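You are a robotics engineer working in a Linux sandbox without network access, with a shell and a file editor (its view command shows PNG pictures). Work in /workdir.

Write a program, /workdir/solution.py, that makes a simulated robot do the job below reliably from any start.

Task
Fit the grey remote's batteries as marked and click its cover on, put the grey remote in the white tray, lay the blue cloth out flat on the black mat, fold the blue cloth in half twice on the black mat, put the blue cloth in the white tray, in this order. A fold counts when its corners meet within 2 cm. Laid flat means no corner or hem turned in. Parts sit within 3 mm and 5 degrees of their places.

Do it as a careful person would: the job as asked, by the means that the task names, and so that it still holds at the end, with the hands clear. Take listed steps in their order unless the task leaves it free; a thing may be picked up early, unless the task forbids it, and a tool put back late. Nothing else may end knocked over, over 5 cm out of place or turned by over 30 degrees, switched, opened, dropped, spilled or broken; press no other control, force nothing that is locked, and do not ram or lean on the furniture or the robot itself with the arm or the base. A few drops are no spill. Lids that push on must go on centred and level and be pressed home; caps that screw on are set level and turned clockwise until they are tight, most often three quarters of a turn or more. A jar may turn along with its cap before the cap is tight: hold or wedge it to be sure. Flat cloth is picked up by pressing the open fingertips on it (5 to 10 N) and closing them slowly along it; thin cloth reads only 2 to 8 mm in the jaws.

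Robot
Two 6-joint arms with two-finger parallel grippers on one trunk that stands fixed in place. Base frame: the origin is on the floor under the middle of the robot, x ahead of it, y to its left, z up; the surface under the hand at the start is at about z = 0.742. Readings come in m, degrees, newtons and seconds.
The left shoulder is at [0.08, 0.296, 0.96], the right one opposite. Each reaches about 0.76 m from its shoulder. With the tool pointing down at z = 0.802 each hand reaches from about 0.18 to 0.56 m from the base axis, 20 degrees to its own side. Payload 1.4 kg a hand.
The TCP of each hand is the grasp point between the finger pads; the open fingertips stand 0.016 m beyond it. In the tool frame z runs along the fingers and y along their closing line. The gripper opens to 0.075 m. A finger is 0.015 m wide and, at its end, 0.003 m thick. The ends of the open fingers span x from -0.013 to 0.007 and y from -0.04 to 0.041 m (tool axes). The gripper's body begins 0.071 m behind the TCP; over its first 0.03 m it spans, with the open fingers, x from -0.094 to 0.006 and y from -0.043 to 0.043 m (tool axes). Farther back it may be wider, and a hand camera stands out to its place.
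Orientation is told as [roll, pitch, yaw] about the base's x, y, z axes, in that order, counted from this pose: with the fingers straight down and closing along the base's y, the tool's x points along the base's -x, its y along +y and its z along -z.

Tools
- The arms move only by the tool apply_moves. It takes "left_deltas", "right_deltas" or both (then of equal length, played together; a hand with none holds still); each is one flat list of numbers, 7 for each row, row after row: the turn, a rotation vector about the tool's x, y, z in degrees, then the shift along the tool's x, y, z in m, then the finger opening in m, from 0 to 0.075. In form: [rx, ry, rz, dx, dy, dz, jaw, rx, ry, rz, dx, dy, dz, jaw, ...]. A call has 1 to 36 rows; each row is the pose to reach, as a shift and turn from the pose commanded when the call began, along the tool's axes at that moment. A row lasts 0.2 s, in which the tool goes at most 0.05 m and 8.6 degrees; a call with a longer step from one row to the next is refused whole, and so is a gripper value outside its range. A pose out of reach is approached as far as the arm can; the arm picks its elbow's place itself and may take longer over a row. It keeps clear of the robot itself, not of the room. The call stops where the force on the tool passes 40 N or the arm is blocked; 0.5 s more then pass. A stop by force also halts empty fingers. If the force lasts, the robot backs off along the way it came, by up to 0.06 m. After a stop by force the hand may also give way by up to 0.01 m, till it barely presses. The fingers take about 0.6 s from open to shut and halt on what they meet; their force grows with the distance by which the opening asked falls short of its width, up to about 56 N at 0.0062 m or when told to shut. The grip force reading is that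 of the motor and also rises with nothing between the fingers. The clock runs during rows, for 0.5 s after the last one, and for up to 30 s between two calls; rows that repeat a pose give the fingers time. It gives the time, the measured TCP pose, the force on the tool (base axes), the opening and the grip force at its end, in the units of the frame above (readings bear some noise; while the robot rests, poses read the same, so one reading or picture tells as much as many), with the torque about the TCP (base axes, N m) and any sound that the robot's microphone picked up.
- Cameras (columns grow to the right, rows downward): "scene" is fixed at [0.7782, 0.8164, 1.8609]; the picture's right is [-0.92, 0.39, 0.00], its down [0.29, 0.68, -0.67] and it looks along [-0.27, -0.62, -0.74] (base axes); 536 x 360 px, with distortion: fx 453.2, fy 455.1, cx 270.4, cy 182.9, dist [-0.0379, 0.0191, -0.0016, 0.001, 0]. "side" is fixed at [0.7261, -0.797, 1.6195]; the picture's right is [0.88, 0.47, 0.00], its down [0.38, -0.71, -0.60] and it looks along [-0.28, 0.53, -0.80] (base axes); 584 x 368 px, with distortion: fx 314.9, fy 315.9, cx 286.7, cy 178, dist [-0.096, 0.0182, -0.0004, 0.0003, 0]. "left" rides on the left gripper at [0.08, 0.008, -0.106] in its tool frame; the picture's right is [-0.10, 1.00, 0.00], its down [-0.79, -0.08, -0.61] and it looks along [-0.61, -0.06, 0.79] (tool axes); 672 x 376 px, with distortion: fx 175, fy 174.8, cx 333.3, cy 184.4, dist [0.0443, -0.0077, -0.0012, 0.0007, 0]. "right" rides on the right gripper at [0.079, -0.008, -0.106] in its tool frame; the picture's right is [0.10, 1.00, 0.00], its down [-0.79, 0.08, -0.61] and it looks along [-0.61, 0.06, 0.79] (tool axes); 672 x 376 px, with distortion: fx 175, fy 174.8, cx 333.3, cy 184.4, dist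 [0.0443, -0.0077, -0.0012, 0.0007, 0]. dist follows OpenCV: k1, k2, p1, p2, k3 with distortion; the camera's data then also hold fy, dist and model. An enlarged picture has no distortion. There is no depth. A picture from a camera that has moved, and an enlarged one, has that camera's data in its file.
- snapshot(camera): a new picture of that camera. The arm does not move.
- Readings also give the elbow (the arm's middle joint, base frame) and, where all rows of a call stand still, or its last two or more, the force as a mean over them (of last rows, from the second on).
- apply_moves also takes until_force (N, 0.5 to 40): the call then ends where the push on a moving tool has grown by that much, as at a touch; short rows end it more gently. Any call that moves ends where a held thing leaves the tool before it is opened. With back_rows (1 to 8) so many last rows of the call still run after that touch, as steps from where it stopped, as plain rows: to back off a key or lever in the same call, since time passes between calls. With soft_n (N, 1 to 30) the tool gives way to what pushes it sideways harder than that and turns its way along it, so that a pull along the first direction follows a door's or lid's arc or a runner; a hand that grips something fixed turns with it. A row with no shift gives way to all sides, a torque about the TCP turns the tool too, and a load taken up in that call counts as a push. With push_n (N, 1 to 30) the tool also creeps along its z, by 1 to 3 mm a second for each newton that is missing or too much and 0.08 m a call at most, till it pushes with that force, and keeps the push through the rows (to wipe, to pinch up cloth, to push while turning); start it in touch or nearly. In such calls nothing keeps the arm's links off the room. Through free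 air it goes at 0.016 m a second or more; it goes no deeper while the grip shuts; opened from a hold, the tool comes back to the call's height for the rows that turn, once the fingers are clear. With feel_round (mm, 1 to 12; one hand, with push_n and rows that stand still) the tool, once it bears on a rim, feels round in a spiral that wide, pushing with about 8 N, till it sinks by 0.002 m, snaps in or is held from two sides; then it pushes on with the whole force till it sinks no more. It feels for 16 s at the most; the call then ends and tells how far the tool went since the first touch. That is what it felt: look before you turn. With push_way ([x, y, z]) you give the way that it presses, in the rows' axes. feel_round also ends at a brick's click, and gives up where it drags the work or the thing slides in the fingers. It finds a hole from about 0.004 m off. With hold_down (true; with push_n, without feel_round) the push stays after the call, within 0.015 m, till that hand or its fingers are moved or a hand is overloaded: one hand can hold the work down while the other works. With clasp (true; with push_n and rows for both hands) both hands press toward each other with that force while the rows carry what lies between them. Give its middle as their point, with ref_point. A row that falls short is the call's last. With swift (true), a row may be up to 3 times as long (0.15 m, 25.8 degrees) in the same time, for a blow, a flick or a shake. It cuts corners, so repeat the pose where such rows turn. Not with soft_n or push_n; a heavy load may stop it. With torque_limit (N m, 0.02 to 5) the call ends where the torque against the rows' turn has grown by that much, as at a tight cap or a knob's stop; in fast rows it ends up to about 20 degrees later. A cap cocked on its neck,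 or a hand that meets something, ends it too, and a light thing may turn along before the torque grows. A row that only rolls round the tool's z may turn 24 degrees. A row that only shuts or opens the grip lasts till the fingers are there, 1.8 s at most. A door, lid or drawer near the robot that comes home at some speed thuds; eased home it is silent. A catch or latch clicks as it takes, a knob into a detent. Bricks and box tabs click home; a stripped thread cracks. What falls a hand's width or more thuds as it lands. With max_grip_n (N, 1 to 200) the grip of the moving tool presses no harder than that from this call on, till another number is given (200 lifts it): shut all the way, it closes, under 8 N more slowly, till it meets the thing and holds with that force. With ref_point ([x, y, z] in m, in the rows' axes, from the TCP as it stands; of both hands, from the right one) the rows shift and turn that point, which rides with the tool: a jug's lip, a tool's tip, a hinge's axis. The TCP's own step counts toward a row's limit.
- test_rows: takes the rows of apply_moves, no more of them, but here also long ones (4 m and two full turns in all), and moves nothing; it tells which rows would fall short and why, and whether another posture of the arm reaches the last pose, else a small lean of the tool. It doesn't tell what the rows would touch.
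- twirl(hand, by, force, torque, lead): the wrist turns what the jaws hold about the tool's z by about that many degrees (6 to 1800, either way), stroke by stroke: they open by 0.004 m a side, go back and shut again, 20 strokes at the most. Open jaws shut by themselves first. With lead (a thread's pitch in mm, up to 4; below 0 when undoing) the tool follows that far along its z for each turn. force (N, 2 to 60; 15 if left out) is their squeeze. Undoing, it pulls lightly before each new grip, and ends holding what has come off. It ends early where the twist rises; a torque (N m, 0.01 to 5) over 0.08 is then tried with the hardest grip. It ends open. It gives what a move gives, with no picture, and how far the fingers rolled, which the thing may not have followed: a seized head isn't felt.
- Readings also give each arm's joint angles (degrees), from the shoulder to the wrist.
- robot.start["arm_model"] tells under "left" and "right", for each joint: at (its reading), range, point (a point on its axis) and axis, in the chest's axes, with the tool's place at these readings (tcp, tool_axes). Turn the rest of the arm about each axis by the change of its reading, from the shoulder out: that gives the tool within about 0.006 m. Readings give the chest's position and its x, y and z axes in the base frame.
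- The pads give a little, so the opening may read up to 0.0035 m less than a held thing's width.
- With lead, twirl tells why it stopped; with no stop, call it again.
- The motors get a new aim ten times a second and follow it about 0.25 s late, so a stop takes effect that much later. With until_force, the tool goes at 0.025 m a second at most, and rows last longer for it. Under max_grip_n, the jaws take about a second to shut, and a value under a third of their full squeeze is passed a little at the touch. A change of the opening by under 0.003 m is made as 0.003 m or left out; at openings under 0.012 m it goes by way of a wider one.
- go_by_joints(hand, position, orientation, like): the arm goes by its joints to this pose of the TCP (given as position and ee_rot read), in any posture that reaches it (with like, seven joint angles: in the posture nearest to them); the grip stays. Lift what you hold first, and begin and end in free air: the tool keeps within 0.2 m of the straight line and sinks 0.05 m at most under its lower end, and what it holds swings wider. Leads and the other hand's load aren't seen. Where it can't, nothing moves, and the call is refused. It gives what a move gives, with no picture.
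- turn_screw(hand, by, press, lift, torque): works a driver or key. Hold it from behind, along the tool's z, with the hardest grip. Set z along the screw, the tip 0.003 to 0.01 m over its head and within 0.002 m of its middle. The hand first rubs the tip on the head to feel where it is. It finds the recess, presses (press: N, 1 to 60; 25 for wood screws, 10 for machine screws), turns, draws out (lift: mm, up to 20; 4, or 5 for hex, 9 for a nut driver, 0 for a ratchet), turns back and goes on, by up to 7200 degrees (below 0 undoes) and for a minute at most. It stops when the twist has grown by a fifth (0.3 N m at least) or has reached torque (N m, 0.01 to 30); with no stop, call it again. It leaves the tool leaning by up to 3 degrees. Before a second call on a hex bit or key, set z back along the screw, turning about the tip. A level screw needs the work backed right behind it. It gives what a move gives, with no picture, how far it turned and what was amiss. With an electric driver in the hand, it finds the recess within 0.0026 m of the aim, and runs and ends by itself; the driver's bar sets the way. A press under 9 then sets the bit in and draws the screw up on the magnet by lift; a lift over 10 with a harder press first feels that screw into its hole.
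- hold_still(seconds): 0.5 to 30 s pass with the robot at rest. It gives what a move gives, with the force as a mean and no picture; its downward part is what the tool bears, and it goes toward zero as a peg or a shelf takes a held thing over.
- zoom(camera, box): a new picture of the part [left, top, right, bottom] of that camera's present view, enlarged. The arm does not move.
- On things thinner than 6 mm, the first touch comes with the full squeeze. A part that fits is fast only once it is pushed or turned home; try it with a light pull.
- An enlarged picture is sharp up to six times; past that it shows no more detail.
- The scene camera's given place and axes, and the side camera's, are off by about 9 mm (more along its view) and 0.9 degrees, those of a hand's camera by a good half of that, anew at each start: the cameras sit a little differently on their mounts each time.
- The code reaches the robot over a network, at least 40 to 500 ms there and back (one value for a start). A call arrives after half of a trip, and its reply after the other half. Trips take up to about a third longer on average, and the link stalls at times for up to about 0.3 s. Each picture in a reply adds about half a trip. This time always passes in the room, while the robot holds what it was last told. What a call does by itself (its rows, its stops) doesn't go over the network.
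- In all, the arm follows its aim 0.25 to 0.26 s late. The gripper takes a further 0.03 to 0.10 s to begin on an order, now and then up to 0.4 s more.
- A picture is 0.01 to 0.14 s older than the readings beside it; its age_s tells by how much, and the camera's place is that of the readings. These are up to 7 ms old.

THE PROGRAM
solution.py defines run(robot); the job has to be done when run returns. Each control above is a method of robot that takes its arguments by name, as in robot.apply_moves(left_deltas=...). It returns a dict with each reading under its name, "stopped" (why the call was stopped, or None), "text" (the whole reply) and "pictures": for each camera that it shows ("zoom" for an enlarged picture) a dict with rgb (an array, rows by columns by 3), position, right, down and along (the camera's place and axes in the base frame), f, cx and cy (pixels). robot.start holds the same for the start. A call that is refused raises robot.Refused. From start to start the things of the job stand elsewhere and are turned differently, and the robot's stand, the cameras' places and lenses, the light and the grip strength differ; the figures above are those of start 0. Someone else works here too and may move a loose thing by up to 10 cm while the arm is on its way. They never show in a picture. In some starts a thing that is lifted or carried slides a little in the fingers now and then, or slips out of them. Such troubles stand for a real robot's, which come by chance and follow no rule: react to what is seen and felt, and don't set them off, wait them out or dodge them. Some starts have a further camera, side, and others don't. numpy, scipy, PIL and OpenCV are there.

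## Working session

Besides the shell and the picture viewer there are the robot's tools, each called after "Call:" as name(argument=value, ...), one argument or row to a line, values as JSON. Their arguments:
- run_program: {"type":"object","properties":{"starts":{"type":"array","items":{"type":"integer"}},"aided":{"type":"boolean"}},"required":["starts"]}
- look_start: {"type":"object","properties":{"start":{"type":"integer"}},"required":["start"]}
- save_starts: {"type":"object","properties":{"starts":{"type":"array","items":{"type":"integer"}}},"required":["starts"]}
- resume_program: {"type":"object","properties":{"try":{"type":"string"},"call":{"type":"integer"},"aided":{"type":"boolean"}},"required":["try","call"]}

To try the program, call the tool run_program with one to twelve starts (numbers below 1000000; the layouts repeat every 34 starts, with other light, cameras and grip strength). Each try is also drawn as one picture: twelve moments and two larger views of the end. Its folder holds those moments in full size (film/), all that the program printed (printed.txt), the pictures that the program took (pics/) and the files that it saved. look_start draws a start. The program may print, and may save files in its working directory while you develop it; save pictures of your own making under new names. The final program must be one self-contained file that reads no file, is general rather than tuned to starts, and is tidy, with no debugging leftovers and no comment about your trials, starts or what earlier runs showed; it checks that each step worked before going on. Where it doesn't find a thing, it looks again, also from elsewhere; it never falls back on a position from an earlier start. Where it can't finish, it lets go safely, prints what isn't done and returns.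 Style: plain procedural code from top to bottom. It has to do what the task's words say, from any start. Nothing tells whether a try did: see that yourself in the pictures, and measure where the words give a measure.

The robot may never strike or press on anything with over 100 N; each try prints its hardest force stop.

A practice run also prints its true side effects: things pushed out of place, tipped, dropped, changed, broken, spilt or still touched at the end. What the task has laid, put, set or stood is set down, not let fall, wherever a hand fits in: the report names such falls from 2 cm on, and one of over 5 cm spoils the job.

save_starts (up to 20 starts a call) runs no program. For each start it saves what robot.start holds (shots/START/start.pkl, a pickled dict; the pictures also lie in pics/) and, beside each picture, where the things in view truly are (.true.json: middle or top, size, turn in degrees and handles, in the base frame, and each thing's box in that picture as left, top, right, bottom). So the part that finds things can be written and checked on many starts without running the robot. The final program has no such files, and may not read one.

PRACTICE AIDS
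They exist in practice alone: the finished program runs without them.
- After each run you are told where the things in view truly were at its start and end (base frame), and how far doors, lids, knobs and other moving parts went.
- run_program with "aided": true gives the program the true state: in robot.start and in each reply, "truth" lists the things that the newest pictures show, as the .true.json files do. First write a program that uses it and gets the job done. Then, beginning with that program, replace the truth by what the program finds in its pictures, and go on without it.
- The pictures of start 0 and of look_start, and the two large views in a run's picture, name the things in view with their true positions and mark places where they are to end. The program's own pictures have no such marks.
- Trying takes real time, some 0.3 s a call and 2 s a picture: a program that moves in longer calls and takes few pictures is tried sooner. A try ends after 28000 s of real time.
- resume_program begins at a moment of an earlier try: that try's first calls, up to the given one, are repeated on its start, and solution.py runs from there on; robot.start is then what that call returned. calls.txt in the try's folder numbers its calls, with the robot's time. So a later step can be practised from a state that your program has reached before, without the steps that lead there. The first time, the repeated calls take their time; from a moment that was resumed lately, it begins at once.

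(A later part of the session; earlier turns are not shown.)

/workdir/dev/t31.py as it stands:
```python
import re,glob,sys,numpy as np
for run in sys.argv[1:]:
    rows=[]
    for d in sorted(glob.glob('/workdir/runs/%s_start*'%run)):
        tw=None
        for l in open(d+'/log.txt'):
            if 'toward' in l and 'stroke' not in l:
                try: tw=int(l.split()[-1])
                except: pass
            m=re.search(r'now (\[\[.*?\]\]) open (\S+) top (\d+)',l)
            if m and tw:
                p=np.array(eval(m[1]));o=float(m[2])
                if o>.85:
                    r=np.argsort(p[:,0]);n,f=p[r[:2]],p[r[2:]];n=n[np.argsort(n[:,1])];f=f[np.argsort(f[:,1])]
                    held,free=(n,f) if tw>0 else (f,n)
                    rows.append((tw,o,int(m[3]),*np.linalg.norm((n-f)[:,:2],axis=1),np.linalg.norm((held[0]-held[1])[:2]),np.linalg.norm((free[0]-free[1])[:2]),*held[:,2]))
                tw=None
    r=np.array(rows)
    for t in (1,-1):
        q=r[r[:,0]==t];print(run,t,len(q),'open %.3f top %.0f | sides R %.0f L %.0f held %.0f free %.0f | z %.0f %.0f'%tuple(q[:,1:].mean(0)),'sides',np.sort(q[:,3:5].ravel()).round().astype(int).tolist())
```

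```bash
cd /workdir && cat src/50_remote.py | sed -n 1,330p
```

```text
# ---------------------------------------------------------------- picking and placing

# For each thing: the pieces that are fitted, the half size, how far a first guess may be off, the scores from which it
# counts as spotted and as made out, the fingertips' height in its frame, its width in the jaws, their opening and squeeze,
# and how it may lie on other things after a fall (height and pitch).
THINGS = {
    "remote": SimpleNamespace(pieces=REMOTE, half=(0.085, 0.024), spread=(4, 4, 3, 0.7, 0.7, 4), score=0.8, share=0.4,
                              tips=0.006, width=0.048, opening=0.07, squeeze=45, perches=((0.012, 8), (0.012, -8), (0.022, 15), (0.022, -15))),
    "cover": SimpleNamespace(pieces=COVER, half=(0.031, 0.024), spread=(4, 4, 3, 1, 1, 4), score=0.62, share=0.6,
                             tips=0.0035, width=0.048, opening=0.064, squeeze=35, perches=((0.008, 12), (0.008, -12))),
    "battery": SimpleNamespace(pieces=BATTERY, half=(0.025, 0.008), spread=(4, 4, 4, 0.01, 8, 8), score=0.3, share=0.65,
                               tips=-0.0035, width=0.0143, opening=0.026, squeeze=30, perches=((0.008, 0), (0.015, 0), (0.023, 0))),
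    "tray": SimpleNamespace(pieces=TRAY, half=(0.155, 0.105), spread=(15, 15, 1, 0.2, 0.2, 5), score=0.45, share=0.3)}
CARRY = 0.036  # things are carried this high above the table
SLOW = 0.014  # and by steps of this length
WIDE = (0.007, 0.004, 0.002, 0.001, 0.0006)  # the reaches of a fit that starts from a rough guess
TILT = 9  # a part goes into the remote one end first, at this angle


def vantage_poses(hand):
    """Places from which a hand's camera sees its side of the table, the strip along the robot's platform included."""
    side = SIDE[hand]
    poses = [tool([x, side * y, z], side * yaw, lean) for x, y, z, yaw, lean in (
        (0.34, 0.38, 0.98, -80, 0), (0.37, 0.1, 0.98, 65, 0), (0.3, 0.2, 1.0, -10, 15), (0.4, 0.4, 0.98, 100, 5), (0.38, 0.02, 0.96, -60, 15))]
    return [pose for pose in poses if room(hand, pose) > 1]


def table_cells(views):
    """The cells of the green top and of the mat, without the neighbouring tables."""
    grid = np.dstack([TABLE, np.full(TABLE.shape[:2], TABLE_Z)])
    green = sum(np.nan_to_num(sample(shades_of(view).green, project(view, grid))) > 0.06 for view in views) > 0
    green = cv2.morphologyEx(green.astype(np.uint8), cv2.MORPH_OPEN, np.ones((5, 5))) | within(S.mat, 0.22, 0.22)
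    _, labels, stats, _ = cv2.connectedComponentsWithStats(green)
    inside = carry(inv(S.mat), grid[labels == 1 + stats[1:, 4].argmax()])
    low, high = np.percentile(inside, 0.3, axis=0), np.percentile(inside, 99.7, axis=0)
    return within(S.mat @ shift((low + high) / 2), *(high - low)[:2] / 2)


def look_over(side=1):
    """Pictures of the mat and of the table to its left (1) or right (-1) from all cameras, as the arms stand."""
    area = box_corners((0.17, 0.7), (S.mat[1, 3] - 0.25 * side, S.mat[1, 3] + 0.55 * side), [TABLE_Z])
    return [look_closely(name, area) for name in S.fixed] + [look(hand) for hand in HANDS]


def spot(name, views):
    if name == "tray":
        return spot_tray(views, S.table & ~within(S.mat, 0.2, 0.2))
    if name == "cover":
        return spot_cover(views, S.table, S.place["remote"])
    if name == "battery":
        return spot_battery(views, S.table, [S.place["remote"] @ seat(slot) for slot in S.filled if slot])
    return spot_remote(views, S.table)


def search(hand, name):
    """Find a thing on the table, looking from more and more places."""
    for each in HANDS:
        rise(each, 0.86)
    park(OTHER[hand])
    views, matches = [], []
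    for pose in vantage_poses(hand):
        travel(hand, pose, pause=2)
        views = views + look_over(SIDE[hand])
        for trial in (views, views[-2:]):
            matches.append((*spot(name, trial), trial))
            DBG('search', name, np.round(place(matches[-1][0]), 3), round(yaw_of(matches[-1][0])), round(matches[-1][1], 2))
            if matches[-1][1] > THINGS[name].score:
                S.place[name], _, S.views = matches[-1]
                return S.place[name]
    pose, score, S.views = max(matches, key=lambda match: match[1])
    if score < 0.6 * THINGS[name].score:
        raise Failed(f"the {name} was not found")
    S.place[name] = pose
    return pose


def frame_of(name, pose, margin=0.012):
    half_x, half_y = np.add(THINGS[name].half, margin)
    return carry(pose, box_corners((-half_x, half_x), (-half_y, half_y), (0, 0.015)))


def upright(pose, up):
    """A battery's pose rolled about its axis so that its z is nearest to `up`."""
    local = pose[:3, :3].T @ up
    return pose @ turn(0, np.degrees(np.arctan2(-local[1], local[2])))


def make_out(name, view, pose):
    """The pose of a lying thing that fits the picture best, and the share of its edges that agree with it."""
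    thing, fits, sight_line = THINGS[name], [], place(view.pose) - place(pose)
    for up, pitch in ((0, 0), *(thing.perches if name in S.fallen else ())):
        spread = np.maximum(thing.spread, (4, 4, 4, 0, 5, 4) if up else 0)
        perched = shift(up * (Z + sight_line / sight_line[2]) / 2) @ pose @ turn(1, pitch)
        for guess in [perched] + [perched @ shift(sum(SLEEVE), 0, 0) @ turn(2, 180)] * (name == "battery"):
            guess = line_up([view], thing.pieces, guess, 0.012, (-6, -3, 0, 3, 6))
            fits.append((*fit_pose([view], thing.pieces, guess, spread, WIDE), up))
        if name == "remote":
            fits.append((*fit_pose([view], thing.pieces, fit_pose([view], [LABEL], guess, spread, WIDE)[0], spread, WIDE[2:]), up))
    DBG('  fit', name, [round(float(f[1]), 2) for f in fits])
    return max(fits, key=lambda fit: fit[1] - 0.05 * (fit[2] > 0) + (0.6 * cap_shows(view, fit[0]) if name == "battery" else 0))[:2]


def grounded(view, battery):
    """A battery's pose moved along the line of sight down to the mat, unless it may lie on something else."""
    up, sight_line = battery[2, 3] - MAT_Z - RADIUS, place(battery) - place(view.pose)
    ends = frame_of("battery", battery, 0)
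    if up > 0.007 or not on_mat(ends).all() or (np.abs(carry(inv(S.place["remote"]), ends)[:, :2]) < THINGS["remote"].half).all(1).any():
        return battery
    return shift(place(battery) - sight_line * up / sight_line[2]) @ turn(2, yaw_of(battery))


def first(options, complaint):
    for option in options:
        return option
    raise Failed(complaint)


def can_lower(hand, pose):
    return all(reachable(hand, shift(0, 0, up) @ pose) for up in (0, 0.02, 0.04))


def grasps(hand, name, pose):
    """The poses from which the hand can take a thing, the plainest first."""
    thing, found = THINGS[name], []
    for flip, pitch, roll in box_corners((0, 180), range(-36, 37, 6), range(-24, 25, 8) if name == "battery" else [0]):
        lift = 0.006 * abs(np.sin(np.radians(pitch))) + 0.005 * abs(np.sin(np.radians(roll)))
        grasp = pose @ shift(-0.004 if name == "remote" else 0, 0, 0) @ turn(0, roll) @ shift(0, 0, thing.tips + lift)
        grasp = grasp @ by_tips(tool([0, 0, 0], flip, pitch))
        q = joints_for(hand, grasp)
        if not np.isnan(q).any():
            found.append((abs(pitch) + 0.8 * abs(roll) + 0.03 * abs(q[5]) + 0.5 * max(40 - q[2], 0), grasp))
    found.sort(key=lambda entry: entry[0])
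    return (grasp for _, grasp in found if can_lower(hand, grasp))


def in_hand(name, grasp, pose):
    held = inv(grasp) @ pose
    return upright(held, -Z) if name == "battery" else held


def plan(hand, name, pose, goals):
    """A grasp of the thing at `pose` with which the hand can also set it at one of the goals, and that goal."""
    for grasp in grasps(hand, name, pose) if len(goals) else ():
        for goal in goals:
            down, remote = goal @ inv(in_hand(name, grasp, pose)), S.place["remote"]
            if name != "remote" and np.linalg.norm(carry(inv(remote), place(goal)) - BAY * X) < 0.02:
                tilted = shift(place(goal) + 0.03 * Z) @ twist(TILT * remote[:3, 1]) @ shift(-place(goal)) @ down
                label_hidden = name == "cover" and down[:3, 0] @ remote[:3, 0] > 0
                if label_hidden or not reachable(hand, tilted):
                    continue
            if can_lower(hand, down):
                return grasp, goal
    return None, None


def look_pose(hand, grasp, back, height):
    """A pose above a grasp from which the camera has a clear sight of the thing."""
    pose = shift(0, 0, height) @ grasp @ shift(back, 0, 0)
    pose = shift(max(0.2 - place(pose @ mount(hand))[0], 0), 0, 0) @ pose
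    inward = unit(at_height(SHOULDER[hand] - place(pose), 0))
    options = (shift(k * inward) @ pose for k in (0, 0.015, -0.015, 0.03, -0.03, 0.05, -0.05))
    return first((option for option in options if reachable(hand, option, 2)), f"the {hand} hand cannot look there")


def sight(hand, name, goals=()):
    """Go over a thing and measure its pose closely, searching anew if it is no longer where it was seen."""
    for _ in range(3):
        pose = search(hand, name) if S.place.get(name) is None else S.place[name]
        grasp = plan(hand, name, pose, goals)[0]
        if grasp is None:
            grasp = first(grasps(hand, name, pose), f"the {hand} hand cannot take the {name}")
        rise(hand, 0.8)
        glide(hand, look_pose(hand, grasp, 0.03 if name == "remote" else 0, 0.055), THINGS[name].opening, pause=2)
        view = look_closely(hand, frame_of(name, pose))
        pose, share = make_out(name, view, pose)
        pose = grounded(view, pose) if name == "battery" else pose
        keep_fit(view, [(pose, name)])
        S.place[name] = pose if share > THINGS[name].share else None
        if S.place[name] is not None:
            return view
    S.fallen.add(name)
    raise Failed(f"the {name} could not be made out closely")


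def holds(hand, name):
    return THINGS[name].width - 0.005 < gap(hand) < THINGS[name].width + 0.003


def hover(hand, grasp, opening):
    glide(hand, shift(0, 0, 0.035) @ grasp, opening)
    go(hand, shift(0, 0, 0.018) @ grasp, step=0.01, pause=1)
    settle(hand, shift(0, 0, 0.018) @ grasp, 0.0015, 3)
    if np.linalg.norm((place(now(hand)) - place(grasp))[:2]) > 0.004:
        S.unsure.add(hand)
        raise Failed(f"the {hand} hand does not get to its place")


def seize(hand, name, pose, grasp, lift):
    """Lower the hovering hand round a thing, close the fingers and lift it."""
    lowered = go(hand, grasp, step=0.005, pause=1)
    if lowered:
        settle(hand, grasp, 0.0018, 2); show(hand, 'at grasp')
    if not lowered or place(now(hand))[2] - grasp[2, 3] > 0.0035:
        S.fallen.add(name)
        raise Failed(f"a finger landed on something beside the {name}")
    grip(hand, 0, 1, max_grip_n=THINGS[name].squeeze)
    held = inv(now(hand)) @ pose
    held[1, 3] = 0
    S.load = SimpleNamespace(hand=hand, name=name, held=upright(held, -Z) if name == "battery" else held, back=now(hand))
    if not (holds(hand, name) and go(hand, shift(0, 0, lift) @ aim(hand), step=0.01) and holds(hand, name)):
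        raise Failed(f"the {name} did not come up in the fingers")


def pick(hand, name, grasp, lift=CARRY):
    """Take up the thing that has just been sighted, after a last look at it."""
    thing, pose = THINGS[name], S.place[name]
    S.place[name] = None
    hover(hand, grasp, thing.opening)
    view = look_closely(hand, frame_of(name, pose))
    again, share = fit_pose([view], thing.pieces, pose, np.multiply(thing.spread, 0.4))
    keep_fit(view, [(again, name)]); DBG('  again', np.round(place(inv(pose) @ again) * 1000, 1), round(share, 2))
    in_sight = np.isfinite(sample(shades_of(view).light, project(view, frame_of(name, pose, -0.004)))).mean() > 0.7
    if in_sight and share < thing.share / 2:
        raise Failed(f"the {name} has moved")
    better = shift(at_height(place(again) - place(pose), 0) * (share > thing.share))
    seize(hand, name, better @ pose, better @ grasp, lift)


def check_load():
    if not holds(S.load.hand, S.load.name):
        raise Failed(f"the {S.load.name} slipped out of the fingers")


def move_load(*poses, step, pause=0):
    go(S.load.hand, *poses, step=step, pause=pause)
    check_load()


def carry_to(pose):
    try:
        glide(S.load.hand, pose, pause=1, step=SLOW)
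    finally:
        check_load()


def release(wider=0.01):
    hand, name, S.load = S.load.hand, S.load.name, None
    if not holds(hand, name):
        S.fallen.add(name)
    grip(hand, THINGS[name].width + wider, 1)
    rise(hand, 0.8)
    resync(hand)


def put_down(goal):
    """Carry the held thing to a place, see how it lies in the fingers by now, and set it down."""
    load = S.load
    carry_to(shift(0, 0, CARRY) @ goal @ inv(load.held))
    pose = now(load.hand) @ load.held
    view = look_closely(load.hand, frame_of(load.name, pose))
    pose, share = fit_pose([view], THINGS[load.name].pieces, pose, (5, 0.5, 2, 0.3, 3, 0.7), WIDE)
    keep_fit(view, [(pose, load.name)]); DBG('  slid', np.round(place(inv(load.held) @ inv(now(load.hand)) @ pose) * 1000, 1))
    if share > THINGS[load.name].share / 2 and load.name != "battery":
        load.held = inv(now(load.hand)) @ pose
    down = goal @ inv(load.held)
    move_load(shift(0, 0, 0.026) @ down, shift(0, 0, -0.002) @ down, step=0.008, pause=1); show(load.hand, 'put down')
    S.place[load.name] = goal
    S.fallen.discard(load.name)
    release()


def recover():
    """After a mishap: take what is still held back to where it came from, let go and lift the hands clear."""
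    load = S.load
    if load and holds(load.hand, load.name):
        try:
            rise(load.hand, load.back[2, 3] - TIP + CARRY)
            carry_to(shift(0, 0, CARRY) @ load.back)
            move_load(load.back, step=0.008, pause=1)
        except Failed as trouble:
            print(trouble)
    if load:
        release()
    for hand in HANDS:
        rise(hand, 0.84)


def attempt(step, *arguments, tries=8):
    """Do a step, starting it afresh after each mishap, and farther from the robot's body if that was in the way."""
    S.wary, S.grazed = 0, False
    for again in range(tries):
        try:
            if again:
                recover()
                S.wary, S.grazed = min(S.wary + 0.011 * S.grazed, 0.022), False
            return step(*arguments)
        except MISHAPS as trouble:
            print(f"{trouble}; trying again"); DBG('MISHAP', trouble if isinstance(trouble, Failed) else traceback.format_exc())
    raise Failed("too many mishaps")


def work_spots(name):
    """Free places for a thing, on the mat or beside it, lying across the left arm's reach, the handiest first."""
    bare = overhead(S.views, MAT_Z + 0.006)[3]
    taken = np.where(within(S.mat, 0.22, 0.22), bare < -0.3, (bare < 0.1) | ~S.table)
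    taken &= ~within(S.place[name], *np.add(THINGS[name].half, 0.02))
    if name != "remote" and S.place.get("remote") is not None:
        taken |= within(S.place["remote"], 0.095, 0.035)
    taken = np.insert(TABLE[::2, ::2][cv2.erode(taken.astype(np.uint8), np.ones((3, 3)))[::2, ::2] > 0], 2, 0, 1)
    half, spots = np.array(THINGS[name].half), []
    for x, y, turned in box_corners(np.arange(0.24, 0.53, 0.02), np.arange(-0.14, 0.3, 0.02), (-110, -90, -70, 70, 90, 110)):
        pose = shift(x, y, 0) @ turn(2, heading([x, y, 0] - SHOULDER["left"]) + turned)
        inside = on_mat(frame_of(name, pose, 0.008))
        if inside.all() or not inside.any():
            pose[2, 3] = (MAT_Z if inside.all() else TABLE_Z) + RADIUS * (name == "battery")
            spots.append((np.hypot(x - 0.36, y - 0.02) + 0.001 * abs(abs(turned) - 90) + 0.05 * ~inside.all(), pose))
    spots.sort(key=lambda entry: entry[0])
    free = (pose for _, pose in spots if not (np.abs(carry(inv(pose), taken)[:, :2]) < half + 0.025).all(1).any())
    return list(islice((pose for pose in free if name != "remote" or handy(pose)), 30))


def move_nearer(hand, name):
    """Move the thing that has just been sighted to a handy place."""
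    grasp, goal = plan(hand, name, S.place[name], work_spots(name))
    if grasp is None:
        raise Failed(f"there is no free place for the {name}")
    pick(hand, name, grasp)
    put_down(goal)
```

```bash
cd /workdir && ls runs/138_start86 | grep -v "^f[0-9]" | tr '\n' ' '; grep -n -A3 "^def DBG" dev/dbg.py; tail -22 runs/138_start86/log.txt | cut -c1-200; echo ----; grep -n -B12 -A3 "MISHAP" runs/138_start94/log.txt | head -40 | cut -c1-260; echo; grep -n -B6 -A2 "right arm was stopped" runs/138_start93/log.txt | cut -c1-300; python3 dev/t31.py 136 | cut -c1-250
```

```text
cal.pkl calls.txt film film.png log.txt pics printed.txt solution.py 5:def DBG(*a):
6-    with open('log.txt','a') as f: print('[%5.0f|%4.0f]'%(S.reading['t'],time.time()-T0),*a,file=f)
7-def save_state(name):
8-    pickle.dump({k:v for k,v in S.__dict__.items() if k not in('robot',)},open(name+'.pkl','wb'))
    attempt(fit_part, "battery", slot)
    ~~~~~~~^^^^^^^^^^^^^^^^^^^^^^^^^^^
  File "solution.py", line 1346, in attempt
    return step(*arguments)
  File "solution.py", line 1607, in fit_part
    pose, off = laid_at(ready_remote(), name, goals[0])
                ~~~~~~~^^^^^^^^^^^^^^^^^^^^^^^^^^^^^^^^
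  File "solution.py", line 1584, in laid_at
    keep_fit(view, [(pose, name), (S.place["remote"], 'remote')]); DBG('  fitted', name, np.round(place(inv(there) @ pose) * 1000, 1), np.round(off, 1), round(share, 2), snapped()); tparts()
                                                                                                                                                                                      ~~~~~~^^
  File "solution.py", line 2708, in tparts
    look('scene');r=truth('grey remote')[0];R=shift(r['centre'])@turn(2,r['yaw']+180)@shift(0,0,-.011)
    ~~~~^^^^^^^^^
  File "solution.py", line 539, in look
    return view_of(name, listen(S.robot.snapshot(camera=name))["pictures"][name])
  File "solution.py", line 532, in view_of
    view = camera(name)
  File "solution.py", line 525, in camera
    pose = now(name) @ mount(name) if name in HANDS else S.fixed[name]
                                                         ~~~~~~~^^^^^^
KeyError: 'scene'

----
50-[  220| 289] TRUE [('red', [42.0, -9.0, 15.0], -180, 11), ('red', [41.0, 9.0, 12.0], -179, 20), ('bat', [-10.0, -237.0, 4.0], 95, 0)]
51-[  220| 289]   red 1.0 0.0
52-[  226| 292] thumb left p [ 0.3235 -0.0412  0.7769] err [ 0.4 -1.2  0.7] [-0.2  0.   0.1] F [-1.7, 0.7, 1.8] gap 0.0044 0.3 q [ 60.  46.  86.  46.  88. -78.]
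53-[  226| 293]    >> 149 heard: snap
54-[  227| 293] pressing left p [ 0.3205 -0.0383  0.7699] err [-3.   2.9 -7. ] [0.5 0.8 0. ] F [-0.8, 0.4, 19.2] gap 0.0044 0.1 q [ 60.  47.  86.  45.  88. -78.]
55-[  237| 301]   fit remote [0.52, 0.72]
56-[  237| 301]   fitted battery [-1.   0.1  0.8] [1.  0.3 0.9] 0.79 True
57-[  237| 301] TRUE [('red', [42.0, -9.0, 12.0], -180, 26), ('red', [41.0, 9.0, 12.0], -179, 20), ('bat', [-10.0, -237.0, 4.0], 95, 0)]
58-[  237| 301]   red 1.0 0.0
59-[  245| 311] search cover [0.204 0.16  0.74 ] 135 0.79
60-[  245| 311]   separate [  -8. -237.   -3.]
61-[  245| 313]    >> 163 left hand out of reach, approached as far as the arm can: row 12 (row 12: the arm would meet the robot's body; short by 0.015 m and 4.0 degrees)
62:[  250| 313] MISHAP the left hand was stopped on its way
63-[  251| 314]   separate [  -8. -237.   -3.]
64:[  251| 314] MISHAP the left hand cannot take the cover
65-[  251| 314]   separate [  -8. -237.   -3.]
66:[  251| 314] MISHAP the left hand cannot take the cover
67-[  251| 314]   separate [  -8. -237.   -3.]
68:[  251| 314] MISHAP the left hand cannot take the cover
69-[  251| 314]   separate [  -8. -237.   -3.]
70:[  251| 314] MISHAP the left hand cannot take the cover
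71-[  251| 314]   separate [  -8. -237.   -3.]
72:[  251| 314] MISHAP the left hand cannot take the cover
73-[  251| 314]   separate [  -8. -237.   -3.]
74:[  251| 314] MISHAP the left hand cannot take the cover
75-[  251| 314]   separate [  -8. -237.   -3.]
76:[  251| 314] MISHAP the left hand cannot take the cover
77-[  251| 314] GIVING UP Traceback (most recent call last):
78-  File "solution.py", line 2627, in run
79-    attempt(fit_part, "cover", 0)

215-[ 1095|2841]   nip left 0.04 gap 0.0032 in 6 up -3 [4, 7, 9, 11, 10, 11]
216-[ 1118|2960]   nip right 0.04 gap 0.0 in 22 up 2 [11, 18, 18, 17, 23, 21]
217-[ 1121|2987]    >> 808 MEET
218-[ 1134|3058]    >> 821 MEET
219-[ 1136|3061]   nip right 0.05 gap 0.0 in 13 up 20 [-3, -7, -9, -13, 15, 15, 14, 12]
220-[ 1137|3080]    >> 826 MEET
221:[ 1138|3080] MISHAP the right arm was stopped on its way
222-[ 1172|3228] SURVEY 26 area 0.14 [(0, 80, 4), (1, 159, 4), (2, 97, 4), (3, 151, 6), (4, 140, 2), (5, 94, 3), (6, 168, 5), (7, 119, 6)]
223-[ 1172|3229]   now [[510, 30, 1], [457, 38, 2], [544, 35, 15], [547, 53, 9]] open 0.17 top 46 d [19, 37, 44, 54, 88, 92]
136 1 16 open 0.948 top 19 | sides R 299 L 299 held 295 free 303 | z 6 3 sides [259, 272, 278, 286, 288, 289, 292, 293, 294, 294, 294, 297, 298, 299, 300, 300, 301, 303, 303, 303, 307, 307, 308, 308, 309, 309, 313, 314, 314, 314, 316, 318]
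136 -1 10 open 0.941 top 22 | sides R 305 L 292 held 285 free 304 | z 7 6 sides [276, 278, 281, 281, 284, 297, 298, 299, 299, 300, 300, 303, 305, 306, 306, 309, 311, 312, 313, 313]
```

```bash
cd /workdir && sed -n 330,622p src/50_remote.py
```

```text
def fetch(hand, name, goals):
    """Take a thing up so that it can be set at one of the goals, shifting it to a handier place first if need be."""
    for _ in range(2):
        sight(hand, name, goals)
        grasp, goal = plan(hand, name, S.place[name], goals)
        if grasp is not None:
            pick(hand, name, grasp)
            return goal
        move_nearer(hand, name)
    raise Failed(f"the {name} cannot be taken in a fitting way")


# ---------------------------------------------------------------- the remote

def seat(slot):
    """A battery's place in the slot (1 or -1), turned as that slot's marks say."""
    return shift(BAY, slot * SLOT, SEAT) @ turn(2, 0 if S.marks[slot] > 0 else 180)


def handy(remote):
    """Whether the remote lies level, where the left hand can work on its bay from either end and the right one can take it."""
    bay = remote @ shift(BAY, 0, 0.03)
    level = remote[2, 2] > np.cos(np.radians(4)) and remote[2, 3] < MAT_Z + 0.008
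    workable = all(can_lower("left", bay @ turn(1, tilt) @ tool([0, 0, 0], flip)) for flip in (0, 180) for tilt in (0, TILT))
    return level and workable and next(grasps("right", "remote", remote), None) is not None


def ready_remote():
    """Sight the remote and, if it doesn't lie handy, move it."""
    view = sight("left", "remote")
    if not (handy(S.place["remote"]) and (S.marks or on_mat(frame_of("remote", S.place["remote"], 0)).all())):
        move_nearer("left", "remote")
        view = sight("left", "remote")
    return view


def lift_cover_off(spotted):
    """Take the cover off the remote, where it is hard to see, and put it down by itself."""
    x, y, _ = spotted
    pose = S.place["remote"] @ (shift(np.clip(x, 0.035, 0.051), y / 2, 0.0115) if 0.008 < x < 0.078 else shift(x, y / 2, 0.022))
    grasp, goal = plan("left", "cover", pose, work_spots("cover"))
    if grasp is None:
        raise Failed("there is no free place for the cover")
    S.place["cover"] = None
    rise("left", 0.82)
    hover("left", grasp, OPEN)
    seize("left", "cover", pose, grasp, CARRY - 0.012)
    put_down(goal)


def draw_remote_away(point):
    """Slide the remote away from a point, holding it by the end that is farther from there."""
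    sight("left", "remote")
    remote = S.place["remote"]
    local = carry(inv(remote), point)
    away = heading(remote[:3, :3] @ (np.clip(local, [-0.06, 0, 0], [0.06, 0, 0]) - local))
    grasp = first(grasps("left", "remote", remote @ shift(-0.045 if local[0] > -0.01 else 0.05, 0, 0)), "the remote cannot be taken")
    steps = [shift(0.05 * way(away + turned)) for turned in (0, 25, -25, 50, -50)]
    step = first((step for step in sorted(steps, key=lambda step: not handy(step @ remote)) if can_lower("left", step @ grasp)), "the remote is hemmed in")
    pick("left", "remote", grasp, 0.002)
    move_load(step @ aim("left"), step @ shift(0, 0, -0.002) @ aim("left"), step=0.006, pause=1)
    S.place["remote"] = step @ remote
    release()


def separate(name):
    """Make room for the fingers, if a part has come to lie on the remote or against it."""
    thing = THINGS[name]
    if S.place.get(name) is None:
        search("left", name)
    if name == "battery" and name in S.fallen:
        sight("left", name)
    local = inv(S.place["remote"]) @ S.place[name]
    fingers = carry(local, box_corners(np.linspace(-0.03, 0.03, 5), np.linspace(-1, 1, 5) * (thing.opening / 2 + 0.01), [0]))
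    on_top = (np.abs(place(local)[:2]) < [0.085, 0.018]).all(); DBG('  separate', np.round(place(local) * 1000))
    if on_top and name == "cover":
        lift_cover_off(place(local))
    elif not on_top and (np.abs(fingers[:, :2]) < THINGS["remote"].half).all(1).any():
        point = place(S.place.pop(name))
        draw_remote_away(point)
        ready_remote()


def read_slots():
    """Read the way round that each slot's drawing asks for, looking from more places till it is plain."""
    view = ready_remote()
    S.marks = {1: 0.0, -1: 0.0}
    for flip, back in ((0, 0), (180, 0), (0, 0.03), (180, 0.03), (0, -0.03)):
        for slot in S.marks:
            S.marks[slot] += read_marks(view, S.place["remote"], slot)
        DBG('marks', S.marks)
        if min(np.abs(list(S.marks.values()))) > 0.12:
            return
        glide("left", look_pose("left", S.place["remote"] @ tool([BAY, 0, 0.025], flip), back, 0.04), pause=2)
        view = look_closely("left", frame_of("remote", S.place["remote"]))
        S.place["remote"], _ = make_out("remote", view, S.place["remote"])
    raise Failed("the marks in the remote could not be read")


def without(view, name, pose):
    """The same view, with what a held thing hides left out."""
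    mask = np.zeros(view.rgb.shape[:2], np.uint8)
    half_x, half_y = THINGS[name].half
    cover_up(mask, view, carry(pose, box_corners((-half_x, half_x), (-half_y, half_y), (-0.006, 0.006) if name == "battery" else (0, 0.012))))
    seen = SimpleNamespace(pale=np.where(cv2.dilate(mask, np.ones((5, 5))), np.nan, shades_of(view).pale))
    return SimpleNamespace(pose=view.pose, lens=view.lens, shades=seen)


def look_past_load():
    """Pictures of the held part and the remote under it: one with the part, and all of them without it."""
    load, remote = S.load, S.place["remote"]
    part = now(load.hand) @ load.held
    frames = [np.vstack([frame_of(load.name, part, 0.005), carry(remote, box_corners((0.005, 0.09), (-0.025, 0.025), [0.015]))])]
    if load.name == "cover":
        frames.append(carry(remote, box_corners((-0.06, 0.01), (-0.02, 0.02), [0.022])))
    views = [look_closely(load.hand, frame) for frame in frames]
    return views[0], [without(view, load.name, part) for view in views]


def locate_remote(views, guess, reach):
    """The remote's pose under the held part. The cover hides the bay, so there the label leads."""
    spread = (2, 2, 1.5, 0.3, 0.3, 1.5)
    if S.load.name == "cover":
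        guess, _ = fit_pose(views, [LABEL], line_up(views, [LABEL], guess, reach, (-3, 0, 3)), spread)
        return fit_pose(views, OPEN_REMOTE, guess, spread, (0.0012, 0.0006))
    return fit_pose(views, OPEN_REMOTE, line_up(views, OPEN_REMOTE, guess, reach, (-3, 0, 3)), spread, (0.002, 0.001, 0.0006))


def measure_both():
    """Measure the held part and the remote under it in the same picture."""
    load = S.load
    view, bare = look_past_load()
    part, share = fit_pose([view], THINGS[load.name].pieces, now(load.hand) @ load.held, (3, 0.5, 1, 0.3, 2, 1), WIDE)
    remote, agreed = locate_remote(bare, S.place["remote"], 0.006)
    keep_fit(view, [(part, load.name), (remote, 'remote')])
    DBG('  over remote', np.round(place(inv(S.place['remote']) @ remote) * 1000, 1), round(agreed, 2), 'held', np.round(place(inv(now(load.hand)) @ part) * 1000, 1), round(share, 2))
    if share < 0.28 or agreed < 0.35:
        S.place["remote"] = None
        raise Failed(f"the {load.name} or the remote is not where it should be")
    load.held, S.place["remote"] = in_hand(load.name, now(load.hand), part), remote


def over(goal, along, height, tilt):
    """The tool pose that holds the load near its place on the remote, with the end toward the remote's +x tilted down."""
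    middle = shift(place(goal))
    return S.place["remote"] @ shift(along, 0, height) @ middle @ turn(1, tilt) @ inv(middle) @ goal @ inv(S.load.held)


def snapped():
    return any("snap" in sound or "click" in sound for sound in S.heard)


def lay_in(goal, short, force):
    """Dip one end of the held part into the bay, slide it up to the bay's end, level it, press on it and let go."""
    hand = S.load.hand
    carry_to(over(goal, -short, 0.028, 0))
    move_load(over(goal, -short, 0.028, TILT), step=0.008, pause=1)
    measure_both()
    move_load(over(goal, -short, 0.019, TILT), step=0.005, pause=1)
    settle(hand, over(goal, -short, 0.019, TILT), 0.0008, 4)
    check_load()
    move_load(over(goal, -short, 0.0105, TILT), step=0.003, pause=1); rec('dipped', goal)
    move_load(over(goal, 0.003, 0.0105, TILT), step=0.002); rec('slid', goal)
    move_load(*(over(goal, 0.003 + 0.002 * k, 0.0105 - 0.006 * k, TILT * (1 - k)) for k in np.linspace(0.2, 1, 5)), step=0.03); rec('level', goal)
    move_load(over(goal, 0.003, -0.003, 0), step=0.002, pause=1); rec('down', goal)
    press(hand, force)
    press(hand, 0); rec('pressed %d' % force, goal)
    release(0.005)


def thumb(point, opening, force):
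    """Press on a point of the remote with the fingertips."""
    poses = [S.place["remote"] @ shift(point) @ by_tips(tool([0, 0, 0], flip)) @ shift(0.003, 0, 0) for flip in (0, 180)]
    pose = min(poses, key=lambda pose: np.linalg.norm(twist_of(inv(aim("left")) @ pose)) + 999 * (not can_lower("left", pose)))
    glide("left", shift(0, 0, 0.03) @ pose, opening)
    go("left", shift(0, 0, 0.012) @ pose, step=0.006, pause=1)
    settle("left", shift(0, 0, 0.012) @ pose, 0.001, 4)
    go("left", shift(0, 0, -0.004) @ pose, step=0.003, pause=1); show("left", 'thumb')
    press("left", force); show("left", 'pressing')
    press("left", 0)
    rise("left", 0.8)
    resync("left")


def looks_filled(view, name, pose):
    """Whether red shows only where it should with a part at this pose: on a battery's minus half, and nowhere on the cover."""
    def red_share(xs, ys, z):
        return (sample(shades_of(view).red, project(view, carry(pose, box_corners(xs, ys, [z])))) > 0.14).mean()

    if name == "cover":
        return red_share(np.linspace(-0.02, 0.02, 9), (-SLOT, SLOT), 0.009) < 0.15
    minus, plus = (red_share(np.linspace(0.015, 0.02, 4) * end, np.linspace(-0.005, 0.005, 7), 0.006) for end in (-1, 1)); DBG('  red', round(minus, 2), round(plus, 2))
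    return minus > plus + 0.25


def laid_at(view, name, goal):
    """The pose of a part that was laid into the remote, or None, and how far its ends are from their places, in mm."""
    there, pieces = S.place["remote"] @ goal, THINGS[name].pieces
    spread = (1, 1, 4, 0.01, 3, 2) if name == "battery" else (2, 3, 3, 2, 3, 2)
    guesses = [line_up([view], pieces, shift(0, 0, up) @ there, 0.004) for up in (0, 0.006)]
    pose, share = max((fit_pose([view], pieces, guess, spread, WIDE[2:]) for guess in guesses), key=lambda fit: fit[1])
    ends = np.outer((-1, 1), X) * THINGS[name].half[0]
    off = 1000 * np.abs(carry(inv(there) @ pose, ends) - ends).max(0)
    keep_fit(view, [(pose, name), (S.place["remote"], 'remote')]); DBG('  fitted', name, np.round(place(inv(there) @ pose) * 1000, 1), np.round(off, 1), round(share, 2), snapped()); tparts()
    return pose if share > 0.3 and looks_filled(view, name, pose) else None, off


def fit_part(name, slot):
    """Lay a battery into its slot (1 or -1) or the cover on the bay (0), and press it till it has clicked home."""
    goals, short, force, top, opening = (([seat(slot)], 0.0035, 8, SEAT + RADIUS, 0.005) if slot else
                                         ([LID, LID @ turn(2, 180)], 0.006, 18, 0.022, 0.025))
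    if S.place.get("remote") is None:
        ready_remote()
    if slot not in S.filled:
        separate(name)
        goal = fetch("left", name, [S.place["remote"] @ goal for goal in goals])
        S.heard.clear()
        try:
            lay_in(shift(0, S.aside.pop(slot, 0), 0) @ inv(S.place["remote"]) @ goal, short, force)
        except Failed as trouble:
            if not S.load or holds("left", name):
                raise
            print(f"{trouble}; looking whether it has fallen into its place"); DBG('MISHAP', trouble)
            release()
        S.filled.append(slot)
    for presses in range(4):
        pose, off = laid_at(ready_remote(), name, goals[0])
        looks_home = pose is not None and (off[1] if slot and snapped() else off.max()) < 2.5
        if looks_home and presses >= (1 if snapped() else 3):
            return S.fallen.discard(name)
        if presses == 3 or not snapped() and (pose is None or off[1] > 3 or off[2] > 12 - 4 * min(presses, 1)):
            break
        thumb([BAY, slot * SLOT, top], opening, 20 + 2 * presses)
    if slot or not snapped():
        if pose is not None and name not in S.fallen:
            S.aside[slot] = -0.6 * np.clip(carry(inv(S.place["remote"]), place(pose))[1] - slot * SLOT, -0.003, 0.003)
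        S.filled.remove(slot)
        S.fallen.add(name)
        S.place[name] = pose
    raise Failed(f"the {name} is not home")


def see_tray(guess):
    """The tray's pose as the cameras now show it, with its x toward the end that is nearer to the right arm."""
    views = look_over(-1)
    guesses = product((guess, spot("tray", views)[0]), ((0.025, 0.012, 0.006), (0.006, 0.006)))
    tray, share = max((fit_pose(views, TRAY, guess, THINGS["tray"].spread, reaches) for guess, reaches in guesses), key=lambda fit: fit[1])
    keep_fit(views[-1], [(tray, 'tray')]); DBG('tray', place(tray), yaw_of(tray), share)
    if share < THINGS["tray"].share:
        raise Failed("the tray could not be made out")
    S.place["tray"] = tray if tray[:3, 0] @ (SHOULDER["right"] - place(tray)) > 0 else tray @ turn(2, 180)
    return S.place["tray"]


def overlook_tray(tray):
    reach = unit(at_height(place(tray) - SHOULDER["right"], 0))
    options = (tool(at_height(place(tray) - reach * back, z), heading(reach), 5) for back in (0.03, 0.06, 0.1, 0.14) for z in (1.0, 0.95))
    travel("right", first((pose for pose in options if reachable("right", pose)), "the tray is out of reach"), pause=2)


def find_tray():
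    """Spot the tray and fit its outline from above."""
    tray = search("right", "tray")
    overlook_tray(tray)
    return see_tray(tray)


def tray_has_moved():
    before = S.place["tray"]
    corners = frame_of("tray", before), frame_of("tray", see_tray(before))
    return np.linalg.norm(corners[0][:, None] - corners[1], axis=2).min(1).max() > 0.016


def stow_remote():
    """Set the remote across one end of the tray, the near one if the arm can."""
    tray = find_tray()
    goals = [tray @ shift(along, 0, 0.004) @ turn(2, yaw) for along in (0.103, 0.09, -0.103, 0.075, -0.08) for yaw in (90, -90)]
    for goals in (goals[:2], goals[:6], goals):
        if S.place.get("remote") is None:
            search("right", "remote")
        if plan("right", "remote", S.place["remote"], goals)[0] is not None:
            break
    goal = fetch("right", "remote", goals)
    carry_to(shift(0, 0, CARRY) @ goal @ inv(S.load.held))
    if tray_has_moved():
        raise Failed("the tray has moved")
    put_down(goal)
    sight("right", "remote")
    inside = carry(inv(see_tray(tray)), frame_of("remote", S.place["remote"], 0))
    DBG('in tray', np.round(inside[::2], 3).tolist())
    if (np.abs(inside) > [0.155, 0.105, 0.03]).any():
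        raise Failed("the remote does not lie in the tray")
```

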